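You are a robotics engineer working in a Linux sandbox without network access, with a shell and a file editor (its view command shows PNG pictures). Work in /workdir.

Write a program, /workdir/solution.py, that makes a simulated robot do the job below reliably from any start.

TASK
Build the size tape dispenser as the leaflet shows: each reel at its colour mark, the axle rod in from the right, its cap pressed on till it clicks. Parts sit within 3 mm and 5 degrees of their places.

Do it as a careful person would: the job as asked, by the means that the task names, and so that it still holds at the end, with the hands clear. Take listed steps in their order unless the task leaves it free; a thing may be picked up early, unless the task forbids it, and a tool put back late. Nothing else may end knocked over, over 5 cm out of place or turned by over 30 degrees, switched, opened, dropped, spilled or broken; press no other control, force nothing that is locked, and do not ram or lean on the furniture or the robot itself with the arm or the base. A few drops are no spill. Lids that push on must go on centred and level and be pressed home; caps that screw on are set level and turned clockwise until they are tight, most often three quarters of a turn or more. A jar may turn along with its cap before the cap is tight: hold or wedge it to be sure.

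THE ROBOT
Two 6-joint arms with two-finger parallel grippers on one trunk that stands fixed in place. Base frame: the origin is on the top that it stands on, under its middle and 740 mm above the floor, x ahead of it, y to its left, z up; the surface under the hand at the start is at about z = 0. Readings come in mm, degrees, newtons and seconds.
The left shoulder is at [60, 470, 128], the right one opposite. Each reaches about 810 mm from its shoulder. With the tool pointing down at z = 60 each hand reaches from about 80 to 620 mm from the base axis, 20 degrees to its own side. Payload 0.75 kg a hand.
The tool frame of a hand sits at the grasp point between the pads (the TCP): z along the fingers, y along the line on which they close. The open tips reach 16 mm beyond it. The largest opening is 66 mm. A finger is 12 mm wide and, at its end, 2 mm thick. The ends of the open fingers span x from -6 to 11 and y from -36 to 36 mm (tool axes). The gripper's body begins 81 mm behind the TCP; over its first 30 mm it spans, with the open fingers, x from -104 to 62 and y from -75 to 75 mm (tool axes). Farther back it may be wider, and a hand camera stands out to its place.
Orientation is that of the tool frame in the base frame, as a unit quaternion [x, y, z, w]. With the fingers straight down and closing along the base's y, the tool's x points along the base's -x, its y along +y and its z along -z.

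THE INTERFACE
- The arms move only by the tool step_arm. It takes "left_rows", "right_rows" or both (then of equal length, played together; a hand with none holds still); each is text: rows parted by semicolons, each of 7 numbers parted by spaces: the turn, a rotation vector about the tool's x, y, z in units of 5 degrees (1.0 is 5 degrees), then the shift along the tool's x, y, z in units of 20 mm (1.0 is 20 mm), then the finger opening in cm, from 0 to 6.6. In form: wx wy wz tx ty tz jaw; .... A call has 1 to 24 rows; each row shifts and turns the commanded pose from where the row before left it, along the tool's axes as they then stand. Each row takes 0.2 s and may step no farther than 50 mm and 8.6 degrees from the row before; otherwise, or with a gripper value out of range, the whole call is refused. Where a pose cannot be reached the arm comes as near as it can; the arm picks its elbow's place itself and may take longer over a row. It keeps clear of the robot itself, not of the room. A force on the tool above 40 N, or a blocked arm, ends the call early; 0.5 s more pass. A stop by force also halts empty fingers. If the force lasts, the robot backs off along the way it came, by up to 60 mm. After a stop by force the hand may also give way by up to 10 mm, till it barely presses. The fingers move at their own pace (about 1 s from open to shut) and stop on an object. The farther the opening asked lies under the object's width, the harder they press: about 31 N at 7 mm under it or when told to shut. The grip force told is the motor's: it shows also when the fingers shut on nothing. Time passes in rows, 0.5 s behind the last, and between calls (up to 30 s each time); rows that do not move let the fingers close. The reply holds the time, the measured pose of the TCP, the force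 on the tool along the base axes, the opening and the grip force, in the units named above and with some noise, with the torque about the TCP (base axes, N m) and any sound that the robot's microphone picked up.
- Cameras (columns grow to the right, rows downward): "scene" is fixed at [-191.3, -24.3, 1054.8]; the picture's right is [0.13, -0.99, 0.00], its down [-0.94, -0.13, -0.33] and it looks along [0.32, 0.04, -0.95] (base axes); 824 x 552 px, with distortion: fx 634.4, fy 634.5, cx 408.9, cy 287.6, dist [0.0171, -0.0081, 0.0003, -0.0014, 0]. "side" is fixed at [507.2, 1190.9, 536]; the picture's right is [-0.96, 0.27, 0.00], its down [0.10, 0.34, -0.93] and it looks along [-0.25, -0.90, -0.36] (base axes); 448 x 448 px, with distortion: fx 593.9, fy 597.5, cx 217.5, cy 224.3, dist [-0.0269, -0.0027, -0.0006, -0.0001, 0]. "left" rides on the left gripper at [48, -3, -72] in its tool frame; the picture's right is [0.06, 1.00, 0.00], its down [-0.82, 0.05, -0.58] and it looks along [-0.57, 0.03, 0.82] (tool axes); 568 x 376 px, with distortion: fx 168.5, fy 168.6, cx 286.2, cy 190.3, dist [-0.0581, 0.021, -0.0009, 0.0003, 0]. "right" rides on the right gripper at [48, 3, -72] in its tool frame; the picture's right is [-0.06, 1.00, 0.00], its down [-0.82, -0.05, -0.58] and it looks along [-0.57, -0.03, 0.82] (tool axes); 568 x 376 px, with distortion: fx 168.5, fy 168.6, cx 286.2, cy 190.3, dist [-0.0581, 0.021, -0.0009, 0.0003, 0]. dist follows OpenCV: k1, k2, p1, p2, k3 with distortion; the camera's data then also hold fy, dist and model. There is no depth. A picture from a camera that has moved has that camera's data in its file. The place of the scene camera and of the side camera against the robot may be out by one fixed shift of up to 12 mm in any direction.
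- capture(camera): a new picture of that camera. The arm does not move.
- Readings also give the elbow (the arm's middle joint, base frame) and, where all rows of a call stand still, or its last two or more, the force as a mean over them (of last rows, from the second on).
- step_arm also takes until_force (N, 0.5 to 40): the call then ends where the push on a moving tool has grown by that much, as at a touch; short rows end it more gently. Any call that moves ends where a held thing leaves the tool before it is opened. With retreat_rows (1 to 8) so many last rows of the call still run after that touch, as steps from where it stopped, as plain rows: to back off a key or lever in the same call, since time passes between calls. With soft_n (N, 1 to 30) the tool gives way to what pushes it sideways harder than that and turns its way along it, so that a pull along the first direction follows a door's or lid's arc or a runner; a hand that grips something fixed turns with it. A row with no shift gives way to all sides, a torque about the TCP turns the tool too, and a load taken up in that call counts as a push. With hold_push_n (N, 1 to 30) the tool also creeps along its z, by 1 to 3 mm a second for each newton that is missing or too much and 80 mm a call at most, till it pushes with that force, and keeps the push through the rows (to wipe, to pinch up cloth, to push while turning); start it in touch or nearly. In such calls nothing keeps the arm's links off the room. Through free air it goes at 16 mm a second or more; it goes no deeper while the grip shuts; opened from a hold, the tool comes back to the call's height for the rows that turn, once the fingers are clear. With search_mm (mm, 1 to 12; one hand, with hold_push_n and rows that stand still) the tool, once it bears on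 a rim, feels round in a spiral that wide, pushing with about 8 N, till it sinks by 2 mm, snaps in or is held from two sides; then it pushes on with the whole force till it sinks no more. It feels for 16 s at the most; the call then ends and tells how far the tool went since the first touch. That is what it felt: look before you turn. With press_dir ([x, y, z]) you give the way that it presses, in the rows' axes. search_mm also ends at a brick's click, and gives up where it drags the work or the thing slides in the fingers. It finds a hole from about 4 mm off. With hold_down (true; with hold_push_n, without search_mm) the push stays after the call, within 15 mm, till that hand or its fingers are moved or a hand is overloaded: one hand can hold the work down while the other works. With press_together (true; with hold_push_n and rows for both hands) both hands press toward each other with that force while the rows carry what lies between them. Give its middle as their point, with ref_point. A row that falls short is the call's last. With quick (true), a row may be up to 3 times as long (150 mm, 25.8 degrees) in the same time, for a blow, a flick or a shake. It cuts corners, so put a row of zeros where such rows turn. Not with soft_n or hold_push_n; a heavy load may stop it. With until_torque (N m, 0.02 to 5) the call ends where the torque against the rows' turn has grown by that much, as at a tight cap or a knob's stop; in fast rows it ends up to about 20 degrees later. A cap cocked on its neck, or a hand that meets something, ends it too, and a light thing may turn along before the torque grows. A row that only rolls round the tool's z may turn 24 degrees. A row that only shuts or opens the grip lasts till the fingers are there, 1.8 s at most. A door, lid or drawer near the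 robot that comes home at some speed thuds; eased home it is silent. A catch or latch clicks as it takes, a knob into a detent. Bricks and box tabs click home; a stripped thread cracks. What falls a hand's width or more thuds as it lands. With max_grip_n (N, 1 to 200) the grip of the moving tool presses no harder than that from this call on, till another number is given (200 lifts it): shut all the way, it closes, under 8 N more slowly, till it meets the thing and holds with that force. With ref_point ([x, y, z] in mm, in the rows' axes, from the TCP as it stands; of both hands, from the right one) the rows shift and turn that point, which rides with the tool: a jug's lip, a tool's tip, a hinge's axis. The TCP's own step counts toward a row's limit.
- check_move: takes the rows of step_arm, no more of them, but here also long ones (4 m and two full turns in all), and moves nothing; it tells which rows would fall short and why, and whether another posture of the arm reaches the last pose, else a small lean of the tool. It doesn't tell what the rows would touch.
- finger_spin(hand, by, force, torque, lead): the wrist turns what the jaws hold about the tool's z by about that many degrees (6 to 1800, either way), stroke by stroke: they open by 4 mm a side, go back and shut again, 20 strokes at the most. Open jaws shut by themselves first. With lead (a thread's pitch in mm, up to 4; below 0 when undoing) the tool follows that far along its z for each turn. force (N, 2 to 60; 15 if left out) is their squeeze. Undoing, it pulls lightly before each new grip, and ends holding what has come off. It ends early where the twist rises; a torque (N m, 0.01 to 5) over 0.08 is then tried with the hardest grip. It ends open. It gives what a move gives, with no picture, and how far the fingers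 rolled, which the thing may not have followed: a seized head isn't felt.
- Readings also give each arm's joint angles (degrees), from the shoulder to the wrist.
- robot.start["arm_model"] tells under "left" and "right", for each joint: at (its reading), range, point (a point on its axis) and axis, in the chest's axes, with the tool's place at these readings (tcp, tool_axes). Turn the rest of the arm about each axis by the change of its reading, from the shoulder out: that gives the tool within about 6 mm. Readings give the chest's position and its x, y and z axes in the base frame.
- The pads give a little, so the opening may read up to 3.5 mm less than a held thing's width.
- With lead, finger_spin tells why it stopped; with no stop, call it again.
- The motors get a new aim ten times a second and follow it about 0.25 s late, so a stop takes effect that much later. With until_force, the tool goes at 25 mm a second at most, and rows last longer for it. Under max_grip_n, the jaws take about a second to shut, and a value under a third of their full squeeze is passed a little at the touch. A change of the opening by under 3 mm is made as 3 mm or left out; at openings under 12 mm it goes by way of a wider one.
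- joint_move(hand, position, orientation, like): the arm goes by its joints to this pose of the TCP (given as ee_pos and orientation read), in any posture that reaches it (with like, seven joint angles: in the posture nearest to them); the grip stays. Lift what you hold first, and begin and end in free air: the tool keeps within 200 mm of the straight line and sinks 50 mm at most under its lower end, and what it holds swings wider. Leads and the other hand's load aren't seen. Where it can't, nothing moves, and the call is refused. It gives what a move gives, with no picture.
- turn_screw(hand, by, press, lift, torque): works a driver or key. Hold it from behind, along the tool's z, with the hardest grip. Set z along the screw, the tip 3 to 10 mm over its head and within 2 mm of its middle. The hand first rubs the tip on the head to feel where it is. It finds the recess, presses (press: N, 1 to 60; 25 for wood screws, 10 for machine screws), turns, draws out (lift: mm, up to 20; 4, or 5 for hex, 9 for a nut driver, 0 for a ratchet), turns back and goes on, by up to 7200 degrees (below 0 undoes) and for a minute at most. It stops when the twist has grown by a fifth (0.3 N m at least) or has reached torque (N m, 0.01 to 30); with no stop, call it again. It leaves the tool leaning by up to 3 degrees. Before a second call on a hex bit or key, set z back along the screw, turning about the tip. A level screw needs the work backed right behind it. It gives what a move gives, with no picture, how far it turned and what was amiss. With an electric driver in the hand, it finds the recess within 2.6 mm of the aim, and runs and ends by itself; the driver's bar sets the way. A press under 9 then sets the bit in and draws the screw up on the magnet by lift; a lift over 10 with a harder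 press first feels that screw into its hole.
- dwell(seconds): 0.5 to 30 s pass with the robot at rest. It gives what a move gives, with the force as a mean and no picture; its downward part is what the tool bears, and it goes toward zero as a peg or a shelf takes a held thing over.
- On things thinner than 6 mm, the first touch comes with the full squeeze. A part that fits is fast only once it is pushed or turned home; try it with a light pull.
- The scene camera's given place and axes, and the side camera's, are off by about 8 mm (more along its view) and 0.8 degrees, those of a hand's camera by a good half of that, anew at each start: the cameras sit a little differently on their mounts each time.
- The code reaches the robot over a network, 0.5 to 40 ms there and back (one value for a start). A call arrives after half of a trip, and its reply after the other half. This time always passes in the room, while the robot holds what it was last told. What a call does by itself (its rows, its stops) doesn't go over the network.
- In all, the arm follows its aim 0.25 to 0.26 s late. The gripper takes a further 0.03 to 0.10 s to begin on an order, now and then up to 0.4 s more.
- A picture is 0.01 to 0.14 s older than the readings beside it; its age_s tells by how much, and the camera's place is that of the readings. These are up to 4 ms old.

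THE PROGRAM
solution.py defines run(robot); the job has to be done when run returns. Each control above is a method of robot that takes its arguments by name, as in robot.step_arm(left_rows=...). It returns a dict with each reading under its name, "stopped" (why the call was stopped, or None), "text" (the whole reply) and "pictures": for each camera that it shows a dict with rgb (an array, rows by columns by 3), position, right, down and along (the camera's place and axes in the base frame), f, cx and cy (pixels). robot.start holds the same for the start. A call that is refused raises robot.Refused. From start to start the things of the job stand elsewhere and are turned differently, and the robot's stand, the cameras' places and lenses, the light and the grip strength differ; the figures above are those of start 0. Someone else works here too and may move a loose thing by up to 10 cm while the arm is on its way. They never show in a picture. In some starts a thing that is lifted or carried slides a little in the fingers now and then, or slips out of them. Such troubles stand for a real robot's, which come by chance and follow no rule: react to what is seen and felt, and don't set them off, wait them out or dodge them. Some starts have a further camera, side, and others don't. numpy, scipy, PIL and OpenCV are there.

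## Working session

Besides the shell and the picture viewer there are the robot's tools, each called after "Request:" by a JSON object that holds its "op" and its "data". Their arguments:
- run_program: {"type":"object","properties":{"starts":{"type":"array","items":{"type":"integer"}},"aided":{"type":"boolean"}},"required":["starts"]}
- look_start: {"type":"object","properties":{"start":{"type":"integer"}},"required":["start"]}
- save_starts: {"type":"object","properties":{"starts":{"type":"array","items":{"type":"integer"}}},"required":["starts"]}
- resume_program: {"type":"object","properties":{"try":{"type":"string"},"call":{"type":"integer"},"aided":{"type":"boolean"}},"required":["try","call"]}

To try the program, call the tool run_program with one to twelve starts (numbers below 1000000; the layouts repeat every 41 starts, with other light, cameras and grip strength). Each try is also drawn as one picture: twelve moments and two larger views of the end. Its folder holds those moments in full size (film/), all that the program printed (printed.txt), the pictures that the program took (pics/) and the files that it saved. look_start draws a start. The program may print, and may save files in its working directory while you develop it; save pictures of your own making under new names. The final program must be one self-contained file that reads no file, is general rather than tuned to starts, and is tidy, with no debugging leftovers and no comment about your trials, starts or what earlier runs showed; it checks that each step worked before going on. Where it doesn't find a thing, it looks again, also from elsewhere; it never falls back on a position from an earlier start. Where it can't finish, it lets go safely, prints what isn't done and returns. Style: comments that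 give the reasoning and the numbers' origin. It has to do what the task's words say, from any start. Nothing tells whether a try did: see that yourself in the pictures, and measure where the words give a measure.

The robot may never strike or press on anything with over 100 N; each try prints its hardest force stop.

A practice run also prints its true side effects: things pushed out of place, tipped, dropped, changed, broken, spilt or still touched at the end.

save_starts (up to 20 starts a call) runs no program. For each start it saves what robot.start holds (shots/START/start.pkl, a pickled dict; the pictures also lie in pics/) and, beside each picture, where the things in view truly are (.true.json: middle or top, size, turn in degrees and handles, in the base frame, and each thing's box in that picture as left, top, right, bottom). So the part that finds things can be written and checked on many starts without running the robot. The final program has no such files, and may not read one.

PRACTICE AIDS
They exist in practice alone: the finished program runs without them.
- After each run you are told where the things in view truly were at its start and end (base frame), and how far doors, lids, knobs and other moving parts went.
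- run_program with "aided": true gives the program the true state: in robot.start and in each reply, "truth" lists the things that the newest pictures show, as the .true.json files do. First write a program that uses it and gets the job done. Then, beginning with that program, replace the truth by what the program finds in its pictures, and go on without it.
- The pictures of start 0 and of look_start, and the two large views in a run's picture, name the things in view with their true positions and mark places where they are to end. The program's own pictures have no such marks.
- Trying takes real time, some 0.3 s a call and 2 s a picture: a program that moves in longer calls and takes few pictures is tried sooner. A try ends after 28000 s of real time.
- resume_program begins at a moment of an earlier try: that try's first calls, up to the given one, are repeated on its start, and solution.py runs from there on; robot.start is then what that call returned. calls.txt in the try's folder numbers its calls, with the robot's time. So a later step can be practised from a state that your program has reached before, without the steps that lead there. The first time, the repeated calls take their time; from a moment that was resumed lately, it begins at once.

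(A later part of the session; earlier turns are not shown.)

```bash
cd /workdir && cat src/10_geometry* src/20_vision*
```

```text
import cv2
import numpy as np
from scipy.optimize import least_squares
from scipy.spatial.transform import Rotation

# ---------------------------------------------------------------------------
# Poses (4 x 4, mm and degrees)
# ---------------------------------------------------------------------------

norm = np.linalg.norm
inv = np.linalg.inv


def unit(v):
    v = np.asarray(v, float)
    return v / np.maximum(norm(v, axis=-1, keepdims=True), 1e-9)


def pose(position=(0, 0, 0), axes=None):
    T = np.eye(4)
    T[:3, 3] = position
    if axes is not None:
        T[:3, :3] = axes
    return T


def shift(x=0.0, y=0.0, z=0.0):
    return pose((x, y, z))


def turn(axis, degrees):
    return pose(axes=Rotation.from_euler(axis, degrees, degrees=True).as_matrix())


def step_pose(v):
    """The pose of a shift v[:3] and a rotation vector v[3:]."""
    return pose(v[:3], Rotation.from_rotvec(np.radians(v[3:6])).as_matrix())


def pose_step(T):
    """The inverse of step_pose."""
    return np.r_[T[:3, 3], np.degrees(Rotation.from_matrix(T[:3, :3]).as_rotvec())]


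def apply(T, points):
    return np.asarray(points, float) @ T[:3, :3].T + T[:3, 3]


def yaw_of(T):
    return np.degrees(np.arctan2(T[1, 0], T[0, 0]))


def angle_between(a, b):
    return np.degrees(np.arccos(np.clip(unit(a) @ unit(b), -1, 1)))


def between(A, B, share):
    """The pose that lies this share of the straight way from A to B."""
    return A @ step_pose(share * pose_step(inv(A) @ B))


def level_pose(x, y, yaw):
    return shift(x, y) @ turn('z', yaw)


def flattened(T):
    return level_pose(T[0, 3], T[1, 3], yaw_of(T))


def spun(T, toward):
    """T turned about its own y till its z points as nearly as can be toward a direction."""
    x, _, z = np.asarray(toward, float) @ T[:3, :3]
    return T @ turn('y', np.degrees(np.arctan2(x, z)))


UP = np.array([0.0, 0.0, 1.0])
# Fingers straight down, closing along y.
DOWN = pose(axes=np.diag([-1.0, 1.0, -1.0]))

# ---------------------------------------------------------------------------
# The arms' links, from robot.start['arm_model'] with all joints turned to zero.
# Joints: waist, shoulder, elbow, forearm roll, wrist pitch, wrist roll.
# ---------------------------------------------------------------------------

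UPPER_ARM, FOREARM, HAND = np.array([59.55, 0.0, 300.0]), 300.0, 199.8
JOINT_LOW = np.array([-175, -104, 2, -175, -105, -175.0])
JOINT_HIGH = np.array([175, 70, 178, 175, 126, 175.0])


def joint_frames(shoulder, q):
    """The frames behind each joint, and the tool's last."""
    frames, T = [], pose(shoulder)
    links = (np.zeros(3), np.zeros(3), UPPER_ARM, np.zeros(3), (0, 0, FOREARM), np.zeros(3))
    for link, about_y, a in zip(links, (0, 1, 1, 0, 1, 0), np.radians(q)):
        c, s = np.cos(a), np.sin(a)
        T = T @ pose(link, [[c, 0, s], [0, 1, 0], [-s, 0, c]] if about_y else [[c, -s, 0], [s, c, 0], [0, 0, 1]])
        frames.append(T)
    return frames + [T @ shift(z=HAND)]


def forward(shoulder, q):
    return joint_frames(shoulder, q)[-1]


def backward(shoulder, T, near=None):
    """Joint angles for a tool pose, with the elbow up; out of reach, the arm is straight.

    Of the wrist's two postures it takes the one nearer to the angles near, else the usual one.
    """
    wrist = T[:3, 3] - HAND * T[:3, 2] - shoulder
    upper, crook = norm(UPPER_ARM), np.arctan2(UPPER_ARM[0], UPPER_ARM[2])
    bend = np.arccos(np.clip((wrist @ wrist - upper ** 2 - FOREARM ** 2) / (2 * upper * FOREARM), -1, 1))
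    lean = np.arctan2(norm(wrist[:2]), wrist[2]) - np.arctan2(FOREARM * np.sin(bend), upper + FOREARM * np.cos(bend))
    q = np.degrees([np.arctan2(wrist[1], wrist[0]), lean - crook, bend + crook])
    R = (turn('z', q[0]) @ turn('y', q[1] + q[2]))[:3, :3].T @ T[:3, :3]
    angles = np.degrees([np.arctan2(R[1, 2], R[0, 2]), np.arccos(np.clip(R[2, 2], -1, 1)),
                         np.arctan2(R[2, 1], -R[2, 0])])
    flipped = (angles * [1, -1, 1] + [0, 180, 0] + 720) % 360 - 180
    if near is not None and norm(flipped - near[3:]) < norm(angles - near[3:]):
        angles = flipped
    return np.r_[q, angles]


def jacobian(shoulder, q):
    """How the TCP shifts (mm) and turns (degrees), in the room's axes, per degree of each joint."""
    frames = joint_frames(shoulder, q)
    axes = np.array([F[:3, 1 if about_y else 2] for F, about_y in zip(frames, (0, 1, 1, 0, 1, 0))])
    levers = np.array([frames[-1][:3, 3] - F[:3, 3] for F in frames[:6]])
    return np.c_[np.radians(np.cross(axes, levers)), axes].T


# ---------------------------------------------------------------------------
# Pictures and the fitting of shapes to their edges
# ---------------------------------------------------------------------------

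# Colours (RGB) of the materials' upward faces as the hand cameras show them.
PAINT = dict(table=(165, 165, 150), walnut=(142, 90, 60), groove=(45, 25, 15),
             ply=(205, 172, 115), rack=(75, 76, 80), board=(165, 130, 86),
             red=(178, 53, 54), yellow=(228, 184, 59), green=(60, 127, 73),
             blue=(68, 93, 158), tape=(200, 195, 180), orange=(187, 91, 28),
             brass=(125, 89, 28), steel=(120, 118, 114), black=(34, 32, 32),
             knob=(58, 56, 56), hole=(40, 30, 20))
MATERIALS = list(PAINT)
VAGUE = ('groove', 'hole', 'tape', 'steel')     # no colour to go by
# Brightness, red against green and yellow against blue. Brightness counts
# least, as shadows change it most.
OPPONENT = np.array([[1 / 6, 1 / 6, 1 / 6], [1.2, -1.2, 0], [0.45, 0.45, -0.9]], np.float32)
PAINT_FEATURES = np.array([PAINT[m] for m in MATERIALS], float) @ OPPONENT.T


def tint_of(rgb):
    rgb = np.log(np.asarray(rgb, np.float32) + 10)
    return np.stack([rgb.mean(-1), rgb[..., 0] - rgb[..., 1], rgb[..., 1] - rgb[..., 2]], -1)


class Picture:
    """One camera picture with its lens; T is the camera's pose (x right, y down, z along)."""

    def __init__(self, data):
        self.rgb = np.asarray(data['rgb'])
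        self.height, self.width = self.rgb.shape[:2]
        self.focal = np.array([data['f'], data.get('fy', data['f'])], float)
        self.centre = np.array([data['cx'], data['cy']], float)
        self.dist = np.array(data.get('dist', np.zeros(5)), float)
        axes = np.c_[data['right'], data['down'], data['along']]
        self.T = pose(data['position'], Rotation.from_matrix(axes).as_matrix())
        self.features = cv2.GaussianBlur(self.rgb.astype(np.float32) @ OPPONENT.T, (0, 0), 0.6)
        self.blind = np.zeros((self.height, self.width), bool)
        # A fit may move the camera by about sigma along and about the axes of pivot.
        self.pivot, self.sigma = self.T.copy(), np.zeros(6)
        self._tints = None

    def move(self, M):
        self.T, self.pivot = M @ self.T, M @ self.pivot

    def _distort(self, xy):
        k1, k2, p1, p2, k3 = self.dist
        x, y = xy[..., 0], xy[..., 1]
        r2 = np.minimum(x * x + y * y, 6.0)     # the polynomial holds inside the picture only
        gain = 1 + r2 * (k1 + r2 * (k2 + r2 * k3))
        return np.stack([x * gain + 2 * p1 * x * y + p2 * (r2 + 2 * x * x),
                         y * gain + p1 * (r2 + 2 * y * y) + 2 * p2 * x * y], -1)

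    def pixels(self, local):
        """Pixels of points given in the camera's own axes."""
        xy = local[..., :2] / np.maximum(local[..., 2:], 1.0)
        return self._distort(xy) * self.focal + self.centre

    def project(self, points):
        return self.pixels(apply(inv(self.T), points))

    def rays(self, uv):
        """Unit directions of the rays through pixels, in the room's axes."""
        want = (np.asarray(uv, float) - self.centre) / self.focal
        xy = want.copy()
        for _ in range(12):
            xy += 0.8 * (want - self._distort(xy))
        return unit(np.concatenate([xy, np.ones_like(xy[..., :1])], -1)) @ self.T[:3, :3].T

    def on_level(self, uv, z):
        """Where the rays through pixels meet the level plane at height z."""
        d = self.rays(uv)
        return self.T[:3, 3] + d * (z - self.T[2, 3]) / np.minimum(d[..., 2:], -1e-6)

    def sample(self, uv, image=None):
        """Values between the pixels; uv is rows x columns x 2."""
        uv = uv.astype(np.float32)
        return cv2.remap(self.features if image is None else image, uv[..., 0], uv[..., 1],
                         cv2.INTER_LINEAR, borderMode=cv2.BORDER_REPLICATE)

    def shows(self, uv, margin=3):
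        """Which pixels lie inside the picture and not behind the hand's own fingers."""
        u, v = uv[..., 0], uv[..., 1]
        inside = (u > margin) & (u < self.width - 1 - margin) & (v > margin) & (v < self.height - 1 - margin)
        return inside & ~self.blind[np.where(inside, v, 0).astype(int), np.where(inside, u, 0).astype(int)]

    def tints(self):
        """Log brightness and log colour ratios, balanced so that the grey table has its usual colour."""
        if self._tints is None:
            tints, table = tint_of(cv2.GaussianBlur(self.rgb, (0, 0), 0.8)), tint_of(PAINT['table'])
            grid = np.stack(np.meshgrid(np.arange(0, 480, 12), np.arange(-480, 481, 12), [0]), -1).reshape(-1, 3)
            grid = grid[(grid - self.T[:3, 3]) @ self.T[:3, 2] > 20]
            uv = self.project(grid)
            u, v = uv[self.shows(uv)].astype(int).T
            grey = tints[v, u]
            grey = grey[(norm(grey[:, 1:] - table[1:], axis=1) < 0.22) & (grey[:, 0] > table[0] - 0.6)]
            self._tints = tints + (table - np.median(grey, 0) if len(grey) > 40 else 0)
        return self._tints


class Shape:
    """A rigid shape of boxes and cylinders, with sample points along their edges."""

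    def __init__(self):
        self.boxes, self.rounds = [], []
        self.points, self.tangents = np.zeros((0, 3)), np.zeros((0, 3))

    def line(self, a, b, spacing=3.0):
        a, b = np.array(a, float), np.array(b, float)
        n = max(1, int(round(norm(b - a) / spacing)))
        self.points = np.r_[self.points, a + (b - a) * ((np.arange(n) + 0.5) / n)[:, None]]
        self.tangents = np.r_[self.tangents, np.tile(unit(b - a), (n, 1))]

    def box(self, xs, ys, zs, material, spacing=3.0):
        """A box between the given bounds; without a spacing it only hides what is behind it."""
        self.boxes.append((np.array([xs, ys, zs], float).T, MATERIALS.index(material)))
        if spacing:
            for i in (0, 1):
                for j in (0, 1):
                    self.line((xs[0], ys[i], zs[j]), (xs[1], ys[i], zs[j]), spacing)
                    self.line((xs[i], ys[0], zs[j]), (xs[i], ys[1], zs[j]), spacing)
                    self.line((xs[i], ys[j], zs[0]), (xs[i], ys[j], zs[1]), spacing)
        return self

    def round(self, radius, ys, material, x=0.0, z=0.0, spacing=2.0):
        """A cylinder along y through (x, z)."""
        self.rounds.append((radius, np.array(ys, float), np.array([x, 0, z], float),
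                            MATERIALS.index(material), spacing))
        if spacing:
            a = np.linspace(0, 2 * np.pi, max(12, int(2 * np.pi * radius / spacing)), endpoint=False)
            for y in ys if abs(ys[1] - ys[0]) > 0.2 else ys[:1]:
                self.points = np.r_[self.points, np.c_[x + radius * np.cos(a), 0 * a + y, z + radius * np.sin(a)]]
                self.tangents = np.r_[self.tangents, np.c_[-np.sin(a), 0 * a, np.cos(a)]]
        return self

    def edges(self, eye):
        """The edge samples, with the cylinders' outlines as seen from eye."""
        points, tangents = [self.points], [self.tangents]
        for radius, ys, middle, _, spacing in self.rounds:
            n = int((ys[1] - ys[0]) / spacing) if spacing else 0
            to_eye = (eye - middle)[[0, 2]]
            if n == 0 or norm(to_eye) < 1.05 * radius:
                continue
            y = ys[0] + (ys[1] - ys[0]) * (np.arange(n) + 0.5) / n
            for side in (-1, 1):
                a = np.arctan2(to_eye[1], to_eye[0]) + side * np.arccos(radius / norm(to_eye))
                points.append(middle + np.c_[0 * y + radius * np.cos(a), y, 0 * y + radius * np.sin(a)])
                tangents.append(np.tile([0.0, 1.0, 0.0], (n, 1)))
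        return np.concatenate(points), np.concatenate(tangents)

    def cast(self, eye, rays):
        """Distance, material and surface normal of the first hit of each ray."""
        rays = np.where(np.abs(rays) < 1e-9, 1e-9, rays)
        depth, paint, normal = np.full(len(rays), np.inf), np.zeros(len(rays), int), np.zeros((len(rays), 3))
        for bounds, material in self.boxes:
            t = (bounds[:, None, :] - eye) / rays
            enter = t.min(0)
            near = enter.max(1)
            hit = np.flatnonzero((near < t.max(0).min(1)) & (near > 0) & (near < depth))
            axis = enter[hit].argmax(1)
            depth[hit], paint[hit], normal[hit] = near[hit], material, 0
            normal[hit, axis] = -np.sign(rays[hit, axis])
        for radius, ys, middle, material, _ in self.rounds:
            o, d = (eye - middle)[[0, 2]], rays[:, [0, 2]]
            a, b = (d * d).sum(1), d @ o
            square = b * b - a * (o @ o - radius ** 2)
            root = np.sqrt(np.maximum(square, 0))
            t = (ys[:, None] - eye[1]) / rays[:, 1]
            side, end = (-b - root) / a, t.min(0)
            near = np.maximum(side, end)
            hit = np.flatnonzero((square > 0) & (near < np.minimum((-b + root) / a, t.max(0)))
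                                 & (near > 0) & (near < depth))
            depth[hit], paint[hit] = near[hit], material
            outward = (eye - middle + rays[hit] * near[hit, None]) * [1, 0, 1] / radius
            normal[hit] = np.where((side > end)[hit, None], outward, -np.sign(rays[hit]) * [0, 1, 0])
        return depth, paint, normal

    def distance(self, points, enough):
        """How far each point lies outside the shape; beyond enough, only roughly."""
        if len(self.points):
            rough = np.maximum(self.points.min(0) - points, points - self.points.max(0)).max(1)
            if rough.min() > enough:
                return rough
        gaps = [np.maximum(bounds[0] - points, points - bounds[1]) for bounds, _ in self.boxes]
        gaps += [np.c_[norm((points - middle)[:, [0, 2]], axis=1) - radius,
                       np.maximum(ys[0] - points[:, 1], points[:, 1] - ys[1])] for radius, ys, middle, _, _ in self.rounds]
        return np.min([norm(np.maximum(g, 0), axis=1) + np.minimum(g.max(1), 0) for g in gaps], 0)


class Body:
    """A shape at a pose, for one fit.

    sigma: how far it may be off, along and about its own axes (0: not at all).
    on: a body that it sits in, or a picture whose hand holds it; it moves with that.
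    used: False if it only hides other things.
    """

    def __init__(self, shape, T, sigma=(0,) * 6, on=None, used=True):
        self.shape, self.T, self.sigma = shape, T.copy(), np.array(sigma, float)
        self.on, self.used = on, used
        self.seen, self.match, self.spread = 0, 0.0, self.sigma

    @property
    def pivot(self):
        return self.T

    def move(self, M):
        self.T = M @ self.T


def look_through(pic, bodies, uv, ground):
    """Distance and expected colour of what the pixels uv show."""
    eye, rays = pic.T[:3, 3], pic.rays(uv)
    depth = np.full(len(uv), 1e4)
    paint, normal = np.full(len(uv), MATERIALS.index(ground)), np.tile([0.0, 0.0, 1.0], (len(uv), 1))
    for body in bodies:
        d, m, n = body.shape.cast(apply(inv(body.T), eye), rays @ body.T[:3, :3])
        hit = d < depth
        depth[hit], paint[hit], normal[hit] = d[hit], m[hit], n[hit] @ body.T[:3, :3].T
    # The light comes from above: upright faces show about half as bright.
    shade = 0.55 + 0.45 * np.clip(normal[:, 2], -0.3, 1)
    return depth, PAINT_FEATURES[paint] * shade[:, None]


def visible_edges(pic, bodies, ground):
    """The edge samples in view: owner, point, pixel normal and expected colour step."""
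    eye = pic.T[:3, 3]
    owner, points, tangents = [], [], []
    for i, body in enumerate(bodies):
        if body.used:
            p, t = body.shape.edges(apply(inv(body.T), eye))
            owner.append(np.full(len(p), i))
            points.append(apply(body.T, p))
            tangents.append(t @ body.T[:3, :3].T)
    owner, points, tangents = map(np.concatenate, (owner, points, tangents))
    uv = pic.project(points)
    along = pic.project(points + tangents) - uv
    keep = pic.shows(uv) & ((points - eye) @ pic.T[:3, 2] > 15)
    # An edge seen end on says little; of samples that crowd in one place, one is enough.
    keep &= norm(np.cross(tangents, unit(points - eye)), axis=1) > 0.2
    owner, points, uv, along = owner[keep], points[keep], uv[keep], unit(along[keep])
    across = np.c_[-along[:, 1], along[:, 0]]
    across *= np.where(across @ [0.8, 0.6] < 0, -1, 1)[:, None]
    offsets = np.array([-0.15, 0.15, -1.3, 1.3])
    depth, colour = look_through(pic, bodies, (uv + offsets[:, None, None] * across).reshape(-1, 2), ground)
    depth, colour = depth.reshape(4, -1), colour.reshape(4, -1, 3)
    step, wide_step = colour[1] - colour[0], colour[3] - colour[2]
    size = norm(step, axis=1)
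    keep = (depth[:2].min(0) > norm(points - eye, axis=1) - 3.5) & (size > 12)
    # Where a second edge runs within the blur, the two cannot be told apart.
    keep &= norm(wide_step - step, axis=1) < 0.6 * size
    cell = np.c_[np.floor(uv / 2), np.round(across * 1.2)][keep]
    index = np.flatnonzero(keep)[np.unique(cell, axis=0, return_index=True)[1]]
    return owner[index], points[index], across[index], step[index]


def edge_strength(pic, uv, across, step, reach):
    """How well the picture shows the expected colour step, every half pixel across each edge."""
    offsets = np.arange(-reach - 1.5, reach + 1.6, 0.5)
    line = uv[:, None] + offsets[None, :, None] * across[:, None]
    along = np.c_[across[:, 1], -across[:, 0]][:, None]
    profile = (pic.sample(line - along) + pic.sample(line) + pic.sample(line + along)) / 3
    change = profile[:, 4:] - profile[:, :-4]
    # Steps count in proportion to the brightness about them, so shadows do no harm.
    light = 95 / (15 + profile[..., 0].max(1))
    strength = np.einsum('nkc,nc->nk', change, unit(step)) * (light / np.sqrt(45 * norm(step, axis=1)))[:, None]
    return offsets[2:-2], np.where(pic.shows(line[:, 2:-2], 1), strength, 0)


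def nearest_edges(pic, uv, across, step, reach):
    """For each sample the offset (pixels) of the likeliest edge and its weight (0: none)."""
    offsets, strength = edge_strength(pic, uv, across, step, reach)
    middle = strength[:, 1:-1]
    peak = (middle >= strength[:, :-2]) & (middle > strength[:, 2:]) & (middle > 0.1)
    merit = np.where(peak, np.sqrt(np.clip(middle, 0, 0.8)) * np.exp(-0.5 * (offsets[1:-1] / reach) ** 2), 0)
    k, n = merit.argmax(1) + 1, np.arange(len(uv))
    a, b, c = strength[n, k - 1], strength[n, k], strength[n, k + 1]
    offset = offsets[k] + 0.25 * (a - c) / np.minimum(a - 2 * b + c, -1e-6) * (merit.max(1) > 0)
    return offset, np.where(merit.max(1) > 0, np.clip(b / 0.4, 0, 1), 0)


def twist(points, T):
    """How points move (n x 3 x 6) with small steps (mm, degrees) along and about the axes of T."""
    axes = T[:3, :3].T
    turning = np.radians(np.cross(axes[None], (points - T[:3, 3])[:, None]))
    return np.concatenate([np.broadcast_to(axes, turning.shape), turning], 1).transpose(0, 2, 1)


def move_all(things, steps):
    """Moves each picture and body by its own step and by that of what carries it."""
    moves = [t.pivot @ step_pose(step) @ inv(t.pivot) for t, step in zip(things, steps)]
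    for thing, move in zip(things, moves):
        carrier = getattr(thing, 'on', None)
        thing.move(moves[things.index(carrier)] @ move if carrier in things else move)


def fit(pictures, bodies, reaches=(6, 4, 2.5, 1.5), ground='table'):
    """Moves the cameras and the bodies till the bodies' edges lie on those of the pictures.

    Each pass looks for edges within its reach (pixels). Afterwards each body tells how
    many of its samples were in view (seen), what share was found (match) and how sure
    its pose is (spread, covariance).
    """
    things = pictures + bodies
    sigma = np.concatenate([t.sigma for t in things])
    free = sigma > 0
    total = np.zeros(len(sigma))
    for reach in reaches:
        parts = []
        for pic in pictures:
            owner, points, across, step = visible_edges(pic, bodies, ground)
            if len(owner) == 0:
                continue
            uv = pic.project(points)
            slope = np.stack([((pic.project(points + 0.1 * e) - uv) * across).sum(1) * 10 for e in np.eye(3)], 1)
            J = np.zeros((len(uv), len(things), 6))
            J[:, things.index(pic)] = -np.einsum('nc,ncd->nd', slope, twist(points, pic.pivot))
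            for i, body in enumerate(bodies):
                mine = owner == i
                for moved in (body, body.on):
                    if moved in things:
                        J[mine, things.index(moved)] += np.einsum('nc,ncd->nd', slope[mine],
                                                                  twist(points[mine], moved.pivot))
            # The shapes are true to about 0.3 mm, which near the lens is more than a pixel.
            scale = np.hypot(1, 0.3 * norm(slope, axis=1))
            offset, weight = nearest_edges(pic, uv, across, step, reach + 0.5)
            parts.append((owner, J.reshape(len(uv), -1)[:, free] / scale[:, None], offset / scale, weight))
        if not parts:
            break
        owner, J, offset, weight = map(np.concatenate, zip(*parts))
        x = np.zeros(free.sum())
        # Neighbouring samples err alike, so each counts as if it were 1.2 pixels unsure.
        for width in reach * np.array([1.0, 0.6, 0.4, 0.3, 0.3, 0.3]):
            w = weight / (1 + ((offset - J @ x) / max(width, 0.5)) ** 2) ** 2 / 1.2 ** 2
            H = (J.T * w) @ J + np.diag(sigma[free] ** -2.0)
            x = np.linalg.solve(H, (J.T * w) @ offset - total[free] / sigma[free] ** 2)
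        change, covariance = np.zeros(len(sigma)), np.zeros((len(sigma), len(sigma)))
        change[free], covariance[np.ix_(free, free)] = x, inv(H)
        total += change
        move_all(things, change.reshape(-1, 6))
        for i, thing in enumerate(things):
            thing.covariance = covariance[6 * i:6 * i + 6, 6 * i:6 * i + 6]
            thing.spread = np.sqrt(np.diag(thing.covariance))
        found = (weight > 0.3) & (np.abs(offset - J @ x) < 0.9)
        for i, body in enumerate(bodies):
            body.seen = int((owner == i).sum())
            body.match = found[owner == i].sum() / max(body.seen, 1)


def search(pic, bodies, ground='table', tries=2500):
    """Brings the camera and the first body near their fit from far off: random trial poses,
    narrowed down on ever sharper copies of the picture. Bodies that sit in the first go along."""
    main = bodies[0]
    riders = [i for i, b in enumerate(bodies) if b is main or b.on is main]
    owner, points, across, step = visible_edges(pic, bodies, ground)
    random = np.random.default_rng(0)
    index = random.permutation(np.flatnonzero(np.isin(owner, riders)))[:260]
    if len(index) < 6:
        return
    points, across, step = points[index], across[index], step[index]
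    sigma = np.r_[pic.sigma * (main.on is not pic), main.sigma]

    def moves(trials, T):
        M = np.tile(np.eye(4), (len(trials), 1, 1))
        M[:, :3, :3], M[:, :3, 3] = Rotation.from_rotvec(np.radians(trials[:, 3:])).as_matrix(), trials[:, :3]
        return T @ M @ inv(T)

    def project(trials):
        M = inv(moves(trials[:, :6], pic.pivot) @ pic.T) @ moves(trials[:, 6:], main.T)
        return pic.pixels(points @ M[:, :3, :3].transpose(0, 2, 1) + M[:, None, :3, 3])

    trials = np.r_[np.zeros((1, 12)), 1.2 * random.normal(size=(tries, 12))] * (sigma > 0)
    # The blur matches the spacing of the trials, in pixels.
    scatter = np.median(norm(project(trials[1:200] * sigma) - pic.project(points), axis=2))
    for width in (0.45, 0.25, 0.14, 0.08, 0.04):
        blur = float(np.clip(0.45 * width * scatter, 0.8, 4.0))
        image = cv2.GaussianBlur(pic.features, (0, 0), blur)
        uv = project(trials * sigma)
        low, high = pic.sample(uv - 1.2 * blur * across, image), pic.sample(uv + 1.2 * blur * across, image)
        light = 95 / (15 + np.maximum(low[..., 0], high[..., 0]))
        strength = ((high - low) * unit(step)).sum(2) * light / np.sqrt(45 * norm(step, axis=1))
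        score = np.where(pic.shows(uv, 1), np.clip(strength, -0.2, 0.6), 0.05).mean(1) - 0.001 * (trials ** 2).sum(1)
        best = trials[np.argsort(-score)[:40]]
        trials = np.r_[best, np.repeat(best, tries // 80, 0)]
        trials[40:] += 0.6 * width * random.normal(size=trials[40:].shape) * (sigma > 0)
    steps = np.zeros((1 + len(bodies), 6))
    steps[:2] = (best[0] * sigma).reshape(2, 6)
    move_all([pic] + bodies, steps)


def likeness(tints, material):
    """From 0 to 1: how much tints look like the material, lit or in shade."""
    paint = tint_of(PAINT[material])
    off = tints - paint
    bright = np.maximum(np.maximum(off[..., 0] - 0.2, -0.7 - off[..., 0]), 0) / 0.2
    # Strong colours fade or deepen with the light far more than their hue changes.
    depth, hue = norm(paint[1:]), unit(paint[1:] + 1e-3)
    along = off[..., 1:] @ hue / (0.08 + 0.27 * depth)
    aside = off[..., 1:] @ np.array([-hue[1], hue[0]]) / (0.07 + 0.07 * depth)
    return np.exp(-0.5 * (bright ** 2 + along ** 2 + aside ** 2)).astype(np.float32)


def spot(pic, shape, T, level, radius, yaws=(0,), cell=2.0, most=3):
    """Looks for a shape within radius of the pose T, turned about the upright by any of yaws.

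    The picture is flattened onto the plane at height level and compared with the shape's
    colours, which also have to end at its outline. Gives the best few as (score, pose).
    """
    extent = int(norm(shape.points, axis=1).max() * 1.25 / cell) + 6
    span = extent + int(radius / cell)
    steps = np.arange(-span, span + 1) * cell
    ground = np.stack(np.meshgrid(T[0, 3] + steps, T[1, 3] + steps, [level], indexing='ij'), -1)[:, :, 0]
    eye, uv = pic.T[:3, 3], pic.project(ground)
    shown = (pic.shows(uv, 1) & ((ground - eye) @ pic.T[:3, 2] > 20)).astype(np.float32)
    tints = pic.sample(uv, pic.tints())
    middle = slice(span - extent, span + extent + 1)
    rays = unit(ground[middle, middle] - eye).reshape(-1, 3)
    maps, scores, poses = {}, [], []

    def total(image, mask):
        return cv2.matchTemplate(image, mask.astype(np.float32), cv2.TM_CCORR)

    for yaw in yaws:
        poses.append(pose(T[:3, 3], (turn('z', yaw) @ T)[:3, :3]))
        depth, paint, _ = shape.cast(apply(inv(poses[-1]), eye), rays @ poses[-1][:3, :3])
        paint = np.where(np.isfinite(depth), paint, -1).reshape(2 * extent + 1, -1)
        counts = {m: (paint == i).sum() for i, m in enumerate(MATERIALS) if m not in VAGUE and (paint == i).any()}
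        if not counts:
            return []
        for m in counts:
            if m not in maps:
                maps[m] = likeness(tints, m) * shown
        inner = np.isin(paint, [MATERIALS.index(m) for m in counts])
        away = cv2.distanceTransform((paint < 0).astype(np.uint8), cv2.DIST_L2, 3) * cell
        rim = (away > 3) & (away < 12)
        # What is out of view counts for nothing, but at least half has to be in view.
        inside = sum(total(maps[m], paint == MATERIALS.index(m)) for m in counts)
        inside /= np.maximum(total(shown, inner), 0.5 * inner.sum()) + 0.1 * inner.sum()
        outside = total(maps[max(counts, key=counts.get)], rim) / np.maximum(total(shown, rim), 0.3 * rim.sum())
        scores.append(inside - outside)
    turned, score = np.argmax(scores, 0), np.max(scores, 0)
    x, y = np.meshgrid(*[steps[extent:len(steps) - extent]] * 2, indexing='ij')
    score[np.hypot(x, y) > radius + cell] = -1
    found = []
    for _ in range(most):
        k = np.unravel_index(score.argmax(), score.shape)
        if score[k] > 0.1:
            found.append((float(score[k]), shift(x[k], y[k]) @ poses[turned[k]]))
        score[np.hypot(x - x[k], y - y[k]) < 22] = -1
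    return found
```

```bash
cd /workdir && cat src/30_shapes* src/40_hand* src/50_arm*
```

```text
# ---------------------------------------------------------------------------
# The parts, as measured in close pictures. In each part's own axes y runs along
# the dispenser (to the left), x away from the colour marks and z up.
# ---------------------------------------------------------------------------

COLOURS = ('red', 'yellow', 'green', 'blue')
SLOTS = (84, 42, 0, -42, -84)           # y of the base's slots, and of the holder's
RESTS = (-115, -77, -39)                # y of the rod and the rollers on the board
BAYS = dict(zip(COLOURS, (63, 21, -21, -63)))
AXLE_X, AXLE_Z = 4.0, 50.4              # the line of the dividers' holes, in the base's axes
FACE = 87.0                             # y of the outer dividers' outer faces, either way
NOTCHES, NOTCH_Z = (41, -33), 77.2      # where the rollers lie
KNOB, TIP = -42.0, 146.0                # y of the face of the rod's knob, and of its tip


def make_base(H=20.9, HR=22.0, C=0.2, CR=0.2, F=10.5, W=3.3, X=51.3, L0=-62.6, L1=-49.3, LW=16.5, RX=20.65, RW=3.25, RL=14.9, RH=27.0):
    """Two rims, the slots with their chamfers, the colour marks and a pair of ribs in each bay."""
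    s = Shape()
    x0, x1 = AXLE_X - X, AXLE_X + X
    s.box((-64, 64), (-110, 110), (0, F - 0.1), 'walnut')
    s.box((-64, x0 - CR), (-110, 110), (F, HR), 'walnut').box((x1 + CR, 64), (-110, 110), (F, HR), 'walnut')
    for y0, y1 in np.r_[-110, (np.array(SLOTS)[::-1, None] + [-W, W]).ravel(), 110].reshape(-1, 2):
        s.box((x0, x1), (y0, y1), (F, H - C), 'walnut', None)
        s.box((x0, x1), (y0 + C * (y0 > -110), y1 - C * (y1 < 110)), (H - C, H), 'walnut', None)
    s.box((x0 - CR, x0), (-110, 110), (F, H), 'walnut', None).box((x1, x1 + CR), (-110, 110), (F, H), 'walnut', None)
    for y in (-110, 110):
        s.line((x0, y, H), (x1, y, H))
    for y in SLOTS:
        s.box((x0, x1), (y - W, y + W), (F - 0.1, H - C), 'groove')
    for colour, y in BAYS.items():
        s.box((L0, L1), (y - LW, y + LW), (HR, HR + 0.02), colour, 2.0)
        for x in (AXLE_X - RX, AXLE_X + RX):
            s.box((x - RW, x + RW), (y - RL, y + RL), (H, RH), 'walnut')
    return s


def make_divider(N0=32.65, N1=41.35, NZ=22.9, C=2.1, TOP=35.0, W=50.0, HR=6.15, TH=3.0):
    """About the middle of its countersunk hole; two notches in its top."""
    s = Shape()
    s.box((-W, W), (-TH, TH), (-40, NZ), 'ply', 2.0)
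    for x0, x1 in ((-W, -N1), (-N0, N0), (N1, W)):
        s.box((x0, x1), (-TH, TH), (NZ, TOP - C), 'ply', None)
        s.box((x0 + C, x1 - C), (-TH, TH), (TOP - C, TOP), 'ply', None)
        for y in (-TH, TH):
            s.line((x0 + C, y, TOP), (x1 - C, y, TOP), 2.0)
            for x in (x0, x1):
                s.line((x, y, NZ), (x, y, TOP - C), 2.0)
        for x in (x0, x1):
            s.line((x, -TH, TOP - C), (x, TH, TOP - C), 1.5)
    return s.round(HR, (-TH - 0.02, TH + 0.02), 'hole')


def make_holder(X=30.0, W=6.15, H=18.3, P=5.0, G=3.3, E=105.0, L=110.0, B=55.0):
    s = Shape().box((-B, B), (-L, L), (0, P), 'rack')
    for y0, y1 in np.r_[-E, (np.array(SLOTS)[::-1, None] + [-G, G]).ravel(), E].reshape(-1, 2):
        for x in (-X, X):
            s.box((x - W, x + W), (y0, y1), (P, H), 'rack')
    return s


def make_reel(colour, R=28.0, F=1.95, RT=26.7, RH=10.8):
    s = Shape().round(R, (-12, F - 12), colour).round(R, (12 - F, 12), colour)
    return s.round(RT, (F - 12, 12 - F), 'tape').round(RH, (-12.02, 12.02), 'hole')


def make_cap(R=10.95, H=8.0, T=9.0):
    """Its opening faces -y; its closed end is chamfered."""
    s = Shape().round(R, (-10, H), 'orange', spacing=1.2).round(T, (H, 10), 'orange', spacing=None)
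    return s.round(T, (10, 10.02), 'orange', spacing=1.2)


def make_rod():
    """About the point where it is gripped, just clear of the rest that it lies on."""
    s = Shape().round(12, (KNOB - 17.9, KNOB), 'knob', spacing=1.5)
    return s.round(3.9, (KNOB, TIP - 11), 'steel').round(2.5, (TIP - 11, TIP), 'steel')


def make_roller(CR=7.8, L=99.9, I=90.3, R=3.9):
    return Shape().round(CR, (-L, -I), 'brass').round(R, (-I, I), 'brass').round(CR, (I, L), 'brass')


def make_board(X=114.8, Y=139.6, H=8.0, RX=60.0, RW=4.8, RH=26.0, Y0=-133.6, Y1=-21.0, N=5.0):
    """With two notched rests for the rollers and the rod."""
    s = Shape().box((-X, X), (-Y, Y), (0, H), 'board', 4.0)
    for y0, y1 in np.r_[Y0, (np.array(RESTS)[:, None] + [-N, N]).ravel(), Y1].reshape(-1, 2):
        for x in (-RX, RX):
            s.box((x - RW, x + RW), (y0, y1), (H, RH), 'board')
    return s


def make_rack(slots):
    """The holder with dividers in these slots, as one blot of colour."""
    s = Shape().box((-55, 55), (-110, 110), (0, 5), 'rack')
    for y in slots:
        s.box((-50, 50), (y - 3, y + 3), (5, 80), 'ply')
    return s


BASE, DIVIDER, HOLDER = make_base(), make_divider(), make_holder()
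CAP, ROD, ROLLER = make_cap(), make_rod(), make_roller()
REELS = {colour: make_reel(colour) for colour in COLOURS}
BOARD = make_board()
# The room that the leaflet (A3) and its stand take up, about the middle of its lower edge,
# with 8 mm more for the doubt in its place.
LEAFLET = Shape().box((-8, 170), (-218, 218), (-8, 305), 'table', None)
LYING = turn('x', 90)       # a reel or the cap with its axis upright


def find_leaflet(pic):
    """The pose of the leaflet, which leans back by 27 degrees, by the pattern of its eight drawings."""
    y, z = (v.ravel() for v in np.meshgrid(np.arange(-225, 226, 10.0), np.arange(-15, 240, 15.0)))
    dark = 0.3 * ((np.abs(y) > 210) | (z < 0))
    for y0, z0, half_height, depth in ((148, 200, 18, 1), (48, 195, 25, 0.4), (-52, 197, 25, 0.4), (-152, 197, 22, 0.3),
                                       (130, 50, 35, 0.3), (48, 65, 25, 0.4), (-52, 72, 24, 0.9), (-152, 72, 29, 1)):
        dark[np.hypot((y - y0) / 46, (z - z0) / half_height) < 1] = depth
    sheet, light = np.c_[0 * y, y, z], cv2.GaussianBlur(pic.tints()[..., 0], (0, 0), 2.0)
    places = np.stack(np.meshgrid(np.arange(380, 581, 5), np.arange(-180, 201, 5), [0]), -1).reshape(-1, 1, 3)
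    found = []
    for yaw in (-5, 0, 5):
        lean = turn('z', yaw) @ turn('y', 27)
        uv = pic.project(places + apply(lean, sheet))
        shown = pic.shows(uv)
        a, b = (shown * (v - (shown * v).sum(1, keepdims=True) / (shown.sum(1, keepdims=True) + 1e-6))
                for v in (-pic.sample(uv, light), dark))
        score = (unit(a) * unit(b)).sum(1) * shown.mean(1) ** 0.25
        found.append((score.max(), shift(*places[score.argmax(), 0]) @ lean))
    return max(found, key=lambda entry: entry[0])


# ---------------------------------------------------------------------------
# The hand. Its camera sits up to 10 mm from its stated place, so it is placed
# anew by the outlines of the fingers, which it always sees.
# ---------------------------------------------------------------------------

OPEN = 66.0
# The cameras' mean poses in their tools' axes, as steps.
MOUNTS = dict(left=(46.9, -2.9, -71.8, -28.06, -26.45, 83.62), right=(46.9, 2.9, -71.8, -26.86, -28.55, 90.21))
# Straight pieces of a finger's outline, measured in pictures (tool axes, y from its pad):
# the two ends, how many samples, the way to the bright side, the least opening that shows it.
FINGER_OUTLINE = (((6.17, 0.06, 16.3), (-1.6, -0.02, 15.52), 5, (0, -1, 0), 0),
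                  ((-1.9, 0.16, 14.45), (-23.04, 5.87, -44.8), 24, (0, -1, 0), 0),
                  ((8.39, 1.68, 16.3), (15.81, 17.96, -20.98), 16, (1, 0, 0.3), 0),
                  ((9.41, 6.34, -40.69), (7.38, 5.55, -30.58), 6, (-1, 0, 0), 50),
                  ((15.57, 7.81, -55.54), (7.58, 7.71, -55.56), 8, (0, 0, 1), 35),
                  ((10.14, 6.47, -43.25), (14.81, 7.08, -48.26), 8, (-1, 0, -1), 35))
# A finger's cross-sections from tip to root: z, least and greatest x, inner and outer y.
FINGER = np.array([(16, -3, 9, 0, 2), (8, -5, 10, 0, 5.5), (0, -7.5, 12, 0, 9), (-10, -11, 14, 1, 13.5),
                   (-21, -15, 16, 2, 18), (-35, -20, 20, 4, 24), (-50, -25, 24, 6, 40), (-66, -25, 24, 6, 42)])
# The rest of the hand as boxes: rail, camera, bracket and motor.
HAND_BOXES = (((-26, 26), (-75, 75), (-111, -81)), ((30, 62), (-16, 16), (-100, -70)),
              ((-104, -26), (-26, 26), (-135, -86)), ((-32, 32), (-38, 38), (-200, -111)))
HAND_BODY = np.concatenate([Shape().box(*bounds, 'black', 18.0).points for bounds in HAND_BOXES])


def hand_shape(gap):
    s = Shape()
    for (z1, *thin), (z0, *thick) in zip(FINGER, FINGER[1:]):
        x0, x1, y0, y1 = np.mean([thin, thick], 0)
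        s.box((x0, x1), (gap / 2 + y0, gap / 2 + y1), (z0, z1), 'black', None)
        s.box((x0, x1), (-gap / 2 - y1, -gap / 2 - y0), (z0, z1), 'black', None)
    for bounds in HAND_BOXES:
        s.box(*bounds, 'black', None)
    return s


def hand_points(gap):
    """Points all over the hand, for judging its clearance."""
    fingers = [(x, side * (gap / 2 + y), z) for z, x0, x1, y0, y1 in FINGER
               for x in (x0, (x0 + x1) / 2, x1) for y in (y0, y1) for side in (-1, 1)]
    return np.r_[fingers, HAND_BODY]


def finger_samples(gap):
    """Points on both fingers' outlines, the outline's direction there and the way to the bright side."""
    samples = [(np.multiply((p + (0, gap / 2, 0), unit(np.subtract(b, a)), bright), (1, side, 1)))
               for side in (-1, 1) for a, b, n, bright, least in FINGER_OUTLINE if gap >= least
               for p in np.linspace(a, b, n)]
    return np.array(samples).transpose(1, 0, 2)


def find_mount(pictures, usual):
    """The camera's pose in the tool's axes, from pictures that show the empty fingers."""
    def outline(pic, mount):
        points, tangents, bright = finger_samples(pic.gap)
        uv, ahead, aside = (pic.pixels(apply(inv(mount), p))
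                            for p in (points, points + 0.1 * tangents, points + 0.1 * bright))
        across = unit(ahead - uv)[:, ::-1] * [-1, 1]
        return points, uv, across * np.sign(((aside - uv) * across).sum(1))[:, None]

    def mount_at(x):
        return shift(*x[:3]) @ usual @ step_pose(np.r_[0, 0, 0, x[3:]])

    # First every whole millimetre within 12 mm, for the darkest fingers on the brightest ground.
    shifts = np.stack(np.meshgrid(*[np.arange(-12, 12.1)] * 3), -1).reshape(-1, 3)
    score = 0
    for pic in pictures[:3]:
        points, _, across = outline(pic, usual)
        uv = pic.pixels(apply(inv(usual), points[::2] - shifts[:, None]))
        light = np.log(cv2.GaussianBlur(pic.features[..., 0], (0, 0), 1.5) + 8)
        step = pic.sample(uv + 3 * across[::2], light) - pic.sample(uv - 3 * across[::2], light)
        score = score + np.clip(step, -1, 0.7).sum(1)
    x = np.r_[shifts[score.argmax()], 0, 0, 0]
    stiffness = np.array([5, 5, 5, 0.3, 0.3, 0.3]) ** -2
    for reach in (5, 4, 3, 2, 1.5, 1.5):
        H, pull = np.diag(stiffness), -stiffness * x
        for pic in pictures:
            _, uv, across = outline(pic, mount_at(x))
            offset, weight = nearest_edges(pic, uv, across, np.tile([50.0, 0, 0], (len(uv), 1)), reach)
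            weight = weight / (1 + (offset / max(reach / 3, 0.4)) ** 2) ** 2 * 4 / len(pictures)
            J = np.array([((outline(pic, mount_at(x + 0.01 * e))[1] - uv) * across).sum(1) * 100 for e in np.eye(6)])
            H, pull = H + (J * weight) @ J.T, pull + (J * weight) @ offset
        x = x + np.linalg.solve(H, pull)
    return mount_at(x)


def finger_mask(pic, mount):
    """The pixels that the fingers cover: all below these two lines and outward of them."""
    mask = np.zeros((pic.height, pic.width), np.uint8)
    for side in (-1, 1):
        for corners, drop in (([(17.4, 21, -27.5), (8, 0.5, 16.8), (-2.3, 0, 15.8), (-25.6, 6.5, -52.5), (-18, 8, -70)], 60),
                              ([(23, 60, -41), (23, 6, -41), (-18, 8, -70)], 0)):
            line = np.concatenate([np.linspace(a, b, 8) for a, b in zip(corners, corners[1:])])
            uv = pic.pixels(apply(inv(mount), (line + (0, pic.gap / 2, 0)) * (1, side, 1)))
            far = pic.width / 2 + 500 * side
            uv = np.r_[[[far, uv[0, 1] + drop]], uv, [[uv[-1, 0], 600], [far, 600]]]
            cv2.fillPoly(mask, [np.round(uv).astype(np.int32)], 1)
    return cv2.dilate(mask, np.ones((7, 7), np.uint8)) > 0


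# ---------------------------------------------------------------------------
# One arm. Its readings are off by a fixed angle in each joint and a fixed shift,
# which calibrate() finds; all poses given to it or taken from it are true ones.
# ---------------------------------------------------------------------------

class Trouble(Exception):
    """A step did not go as planned."""


class Stopped(Trouble):
    """The robot ended a move early."""


# N m per radian, from presses on the table.
STIFFNESS = np.array([80, 280, 250, 50, 45, 15.0])


class Arm:
    def __init__(self, robot, side):
        self.robot, self.side = robot, side
        self.sign = 1 if side == 'left' else -1
        self.shoulder = np.array([60.0, 470.0 * self.sign, 128.0])
        self.errors, self.drag = np.zeros(9), np.ones(6)
        self.mount = step_pose(MOUNTS[side])
        self.heard = []
        self.read(robot.start)
        self.aim, self.bent, self.jaw = self.q.copy(), np.zeros(6), OPEN
        # Out of the other arm's way and out of the scene camera's view.
        self.rest = shift(290, 490 * self.sign, 210) @ DOWN

    def read(self, reply):
        """Takes the joint angles from a reply, refined by the TCP's pose, which has more digits."""
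        def get(name):
            return np.array(reply[self.side + '_' + name], float)

        # The third of the seven angles is no joint; the left arm counts its turns the other way.
        q = get('joint angles')[[0, 1, 3, 4, 5, 6]] * [-self.sign, 1, 1, -self.sign, 1, -self.sign]
        T = forward(self.shoulder, q)
        tilt = Rotation.from_quat(get('orientation')) * Rotation.from_matrix(T[:3, :3]).inv()
        off = np.r_[get('ee_pos') - T[:3, 3], np.degrees(tilt.as_rotvec())]
        J, trust = jacobian(self.shoulder, q), np.array([1, 1, 1, 2, 2, 2.0])
        self.q = q + np.linalg.solve((J.T * trust) @ J + 4 * np.eye(6), (J.T * trust) @ off)
        self.gap, self.force = float(get('finger_gap')), get('ft_force')
        self.reply = reply
        if reply.get('heard'):
            self.heard.append(str(reply['heard']))

    def pose_at(self, q, errors=None):
        errors = self.errors if errors is None else errors
        return forward(self.shoulder + errors[6:], q + errors[:6])

    @property
    def T(self):
        return self.pose_at(self.q)

    def joints_for(self, T, near=None):
        return backward(self.shoulder + self.errors[6:], T, near) - self.errors[:6]

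    def room(self, T):
        """How easily the arm takes this pose, roughly in degrees to spare; below 0 it cannot.

        An elbow under 32 degrees is nearly straight and cannot be placed finely, and a
        wrist bent by under 12 degrees has to whirl its forearm about for small turns.
        """
        q = self.joints_for(T)
        return min((q - JOINT_LOW).min() - 6, (JOINT_HIGH - q).min() - 6, q[2] - 32, q[4] - 12)

    def friction(self):
        """How far each joint rests short of its aim, in degrees, as slow sweeps show it.
        At the shoulder and the elbow it grows with the arm's overhang."""
        overhang = np.clip(self.q[1], -10, 50) + 10
        return self.drag * [0.25, 0.26 + 0.012 * overhang, 0.32 + 0.003 * overhang, 0.08, 0.08, 0.2]

    def rows(self, aims):
        """The rows that take the commanded pose through these joint angles."""
        poses = [forward(self.shoulder, q) for q in [self.aim] + list(aims)]
        steps = [pose_step(inv(A) @ B) for A, B in zip(poses, poses[1:])]
        return ';'.join(' '.join('%.5f' % v for v in np.r_[s[3:] / 5, s[:3] / 20, self.jaw / 10]) for s in steps)

    def send(self, aims, **options):
        for i in range(0, len(aims), 24):
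            part = aims[i:i + 24]
            self.read(self.robot.step_arm(**{self.side + '_rows': self.rows(part)}, **options))
            self.aim = part[-1]
            if self.reply['stopped']:
                self.aim, self.bent = self.q.copy(), np.zeros(6)
                raise Stopped('the %s arm was stopped: %s' % (self.side, self.reply['stopped']))

    def bend(self, force, point):
        """How far to aim each joint past its angle for a point (tool axes) to push with this force.
        Aiming the tool straight into what it touches would make it slide off sideways."""
        J = jacobian(self.shoulder, self.q)
        lever = self.T[:3, :3] @ np.asarray(point, float)
        torques = np.degrees((J[:3].T + np.cross(np.radians(J[3:].T), lever)) @ force) / 1000
        return np.degrees(torques / STIFFNESS)

    def aims(self, path, bend):
        """The aims for a path of joint angles: each lies past its angle by the friction, in the
        way that the joint moves, and by a bend that grows or fades along the path."""
        friction, before = self.friction(), self.q + self.bent
        lead, aims = np.clip(self.aim - before, -friction, friction), []
        for q in path + np.linspace(self.bent, bend, len(path) + 1)[1:]:
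            lead, before = np.clip(lead + 5 * (q - before), -friction, friction), q
            aims.append(q + lead)
        self.bent = bend
        return aims

    def follow(self, path, touching=False, **options):
        friction, start = self.friction(), self.q
        first, aims = np.clip(self.aim - self.bent - start, -friction, friction), self.aims(path, np.zeros(6))
        self.send(self.thinned(aims), **options)
        if not touching:
            lead = aims[-1] - path[-1]
            # The robot does not tell its aim, so in free air it is reckoned anew from where the
            # joints came to rest. One that turned about and fell short has more friction than thought.
            turned = (first * lead < -0.8 * friction ** 2) & (np.abs(path[-1] - start) > 1)
            short = np.clip((path[-1] - self.q) / (2 * lead + 1e-9), -0.6, 0.6)
            self.drag[:3] = np.clip(self.drag * (1 + 0.2 * short * turned), 0.6, 2.0)[:3]
            self.aim = self.q + lead

    def thinned(self, aims):
        """The same way with more steps wherever one is longer than a row may be."""
        result = []
        for a, b in zip([self.aim] + aims, aims):
            step = pose_step(inv(forward(self.shoulder, a)) @ forward(self.shoulder, b))
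            n = int(max(norm(step[:3]) / 42, norm(step[3:]) / 7.6)) + 1
            result += list(np.linspace(a, b, n + 1)[1:])
        return result

    def line(self, T, pace=30.0, about=(0, 0, 0), **options):
        """Straight to T, at pace mm a row at most; the point about (tool axes) goes straight."""
        start, end, path = self.T @ shift(*about), T @ shift(*about), [self.q]
        step = pose_step(inv(start) @ end)
        n = int(max(norm(step[:3]), 4.3 * norm(step[3:])) / pace) + 1
        for i in range(n):
            P = between(start, end, (i + 1) / n) @ inv(shift(*about))
            path.append(self.joints_for(P, path[-1]))
            if norm((self.pose_at(path[-1]) - P)[:3, 3]) > 1 or path[-1][2] < 18:
                raise Trouble('the %s arm cannot reach %s' % (self.side, P[:3, 3].round()))
        self.follow(path[1:], **options)

    def pressing(self, T, force, point, rows):
        """The aims for going to T, a short way off, while a push builds up."""
        return self.aims(np.linspace(self.q, self.joints_for(T, self.q), rows + 1)[1:], self.bend(force, point))

    def press(self, T, force, point):
        self.send(self.pressing(T, force, point, 3))

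    def miss(self, T, points, way):
        """How far the points (tool axes) lie from where T puts them; along way it counts less."""
        off = apply(self.T, points) - apply(T, points)
        return norm(off - 0.6 * np.outer(off @ way, way), axis=1).max()

    def settle(self, T, tolerance=0.8, points=((0, 0, 0),), way=UP, tries=8):
        """Corrects till the miss is within tolerance. Each move scatters by nearly a
        millimetre, so the tolerance is eased a little with every try."""
        for attempt in range(tries):
            if self.miss(T, points, way) < tolerance * (1 + 0.1 * attempt) \
                    and norm(pose_step(inv(self.T) @ T)[3:]) < 1.2:
                break
            self.line(T)
        return self.miss(T, points, way)

    def way(self, start, T, floor=0.0):
        """Joint angles from start to the pose T, lifted where the TCP would sag below floor."""
        end = self.joints_for(T)
        poses = [self.pose_at(q) for q in np.linspace(start, end, 13)]
        steps = np.array([pose_step(inv(A) @ B) for A, B in zip(poses, poses[1:])])
        n = int(12 * max(norm(steps[:, :3], axis=1).max() / 36, norm(steps[:, 3:], axis=1).max() / 7)) + 2
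        path = []
        for share in np.linspace(0, 1, n + 1)[1:]:
            q = start + (end - start) * (share - 0.06 * np.sin(2 * np.pi * share))
            P = self.pose_at(q)
            sag = min(floor, T[2, 3], poses[0][2, 3]) - P[2, 3]
            path.append(self.joints_for(shift(z=sag) @ P, q) if sag > 0 else q)
        return path

    def swing(self, T, floor=0.0):
        self.follow(self.way(self.q, T, floor))

    def raised(self, T, height):
        """T lifted to height, and drawn toward the shoulder if it is out of reach there."""
        return self.within_reach(shift(z=max(height - T[2, 3], 0)) @ T)

    def within_reach(self, T):
        for _ in range(60):
            if self.joints_for(T)[2] > 26:
                break
            T = shift(*4 * unit((self.shoulder - T[:3, 3])[:2])) @ T
        return T

    def grip(self, jaw, **options):
        self.jaw = float(np.clip(jaw, 0, OPEN))
        self.send([self.aim], **options)

    def picture(self):
        self.read(self.robot.dwell(seconds=0.5))
        pic = Picture(self.robot.capture(camera=self.side)['pictures'][self.side])
        pic.q, pic.gap = self.q, self.gap
        return self.place(pic)

    def place(self, pic):
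        """Puts a picture of this hand's camera where the arm was when it was taken."""
        pic.tool = self.pose_at(pic.q)
        pic.pivot, pic.T = pic.tool.copy(), pic.tool @ self.mount
        pic.blind = finger_mask(pic, self.mount)
        return pic

    def view_of(self, point, facing, distance):
        """The pose that shows point from distance, in the part of the picture clear of the fingers."""
        sight = self.mount[:3, 3] + distance * unit([-0.25, 0, 0.97])
        return self.within_reach(pose(np.asarray(point) - facing[:3, :3] @ sight, facing[:3, :3]))
```

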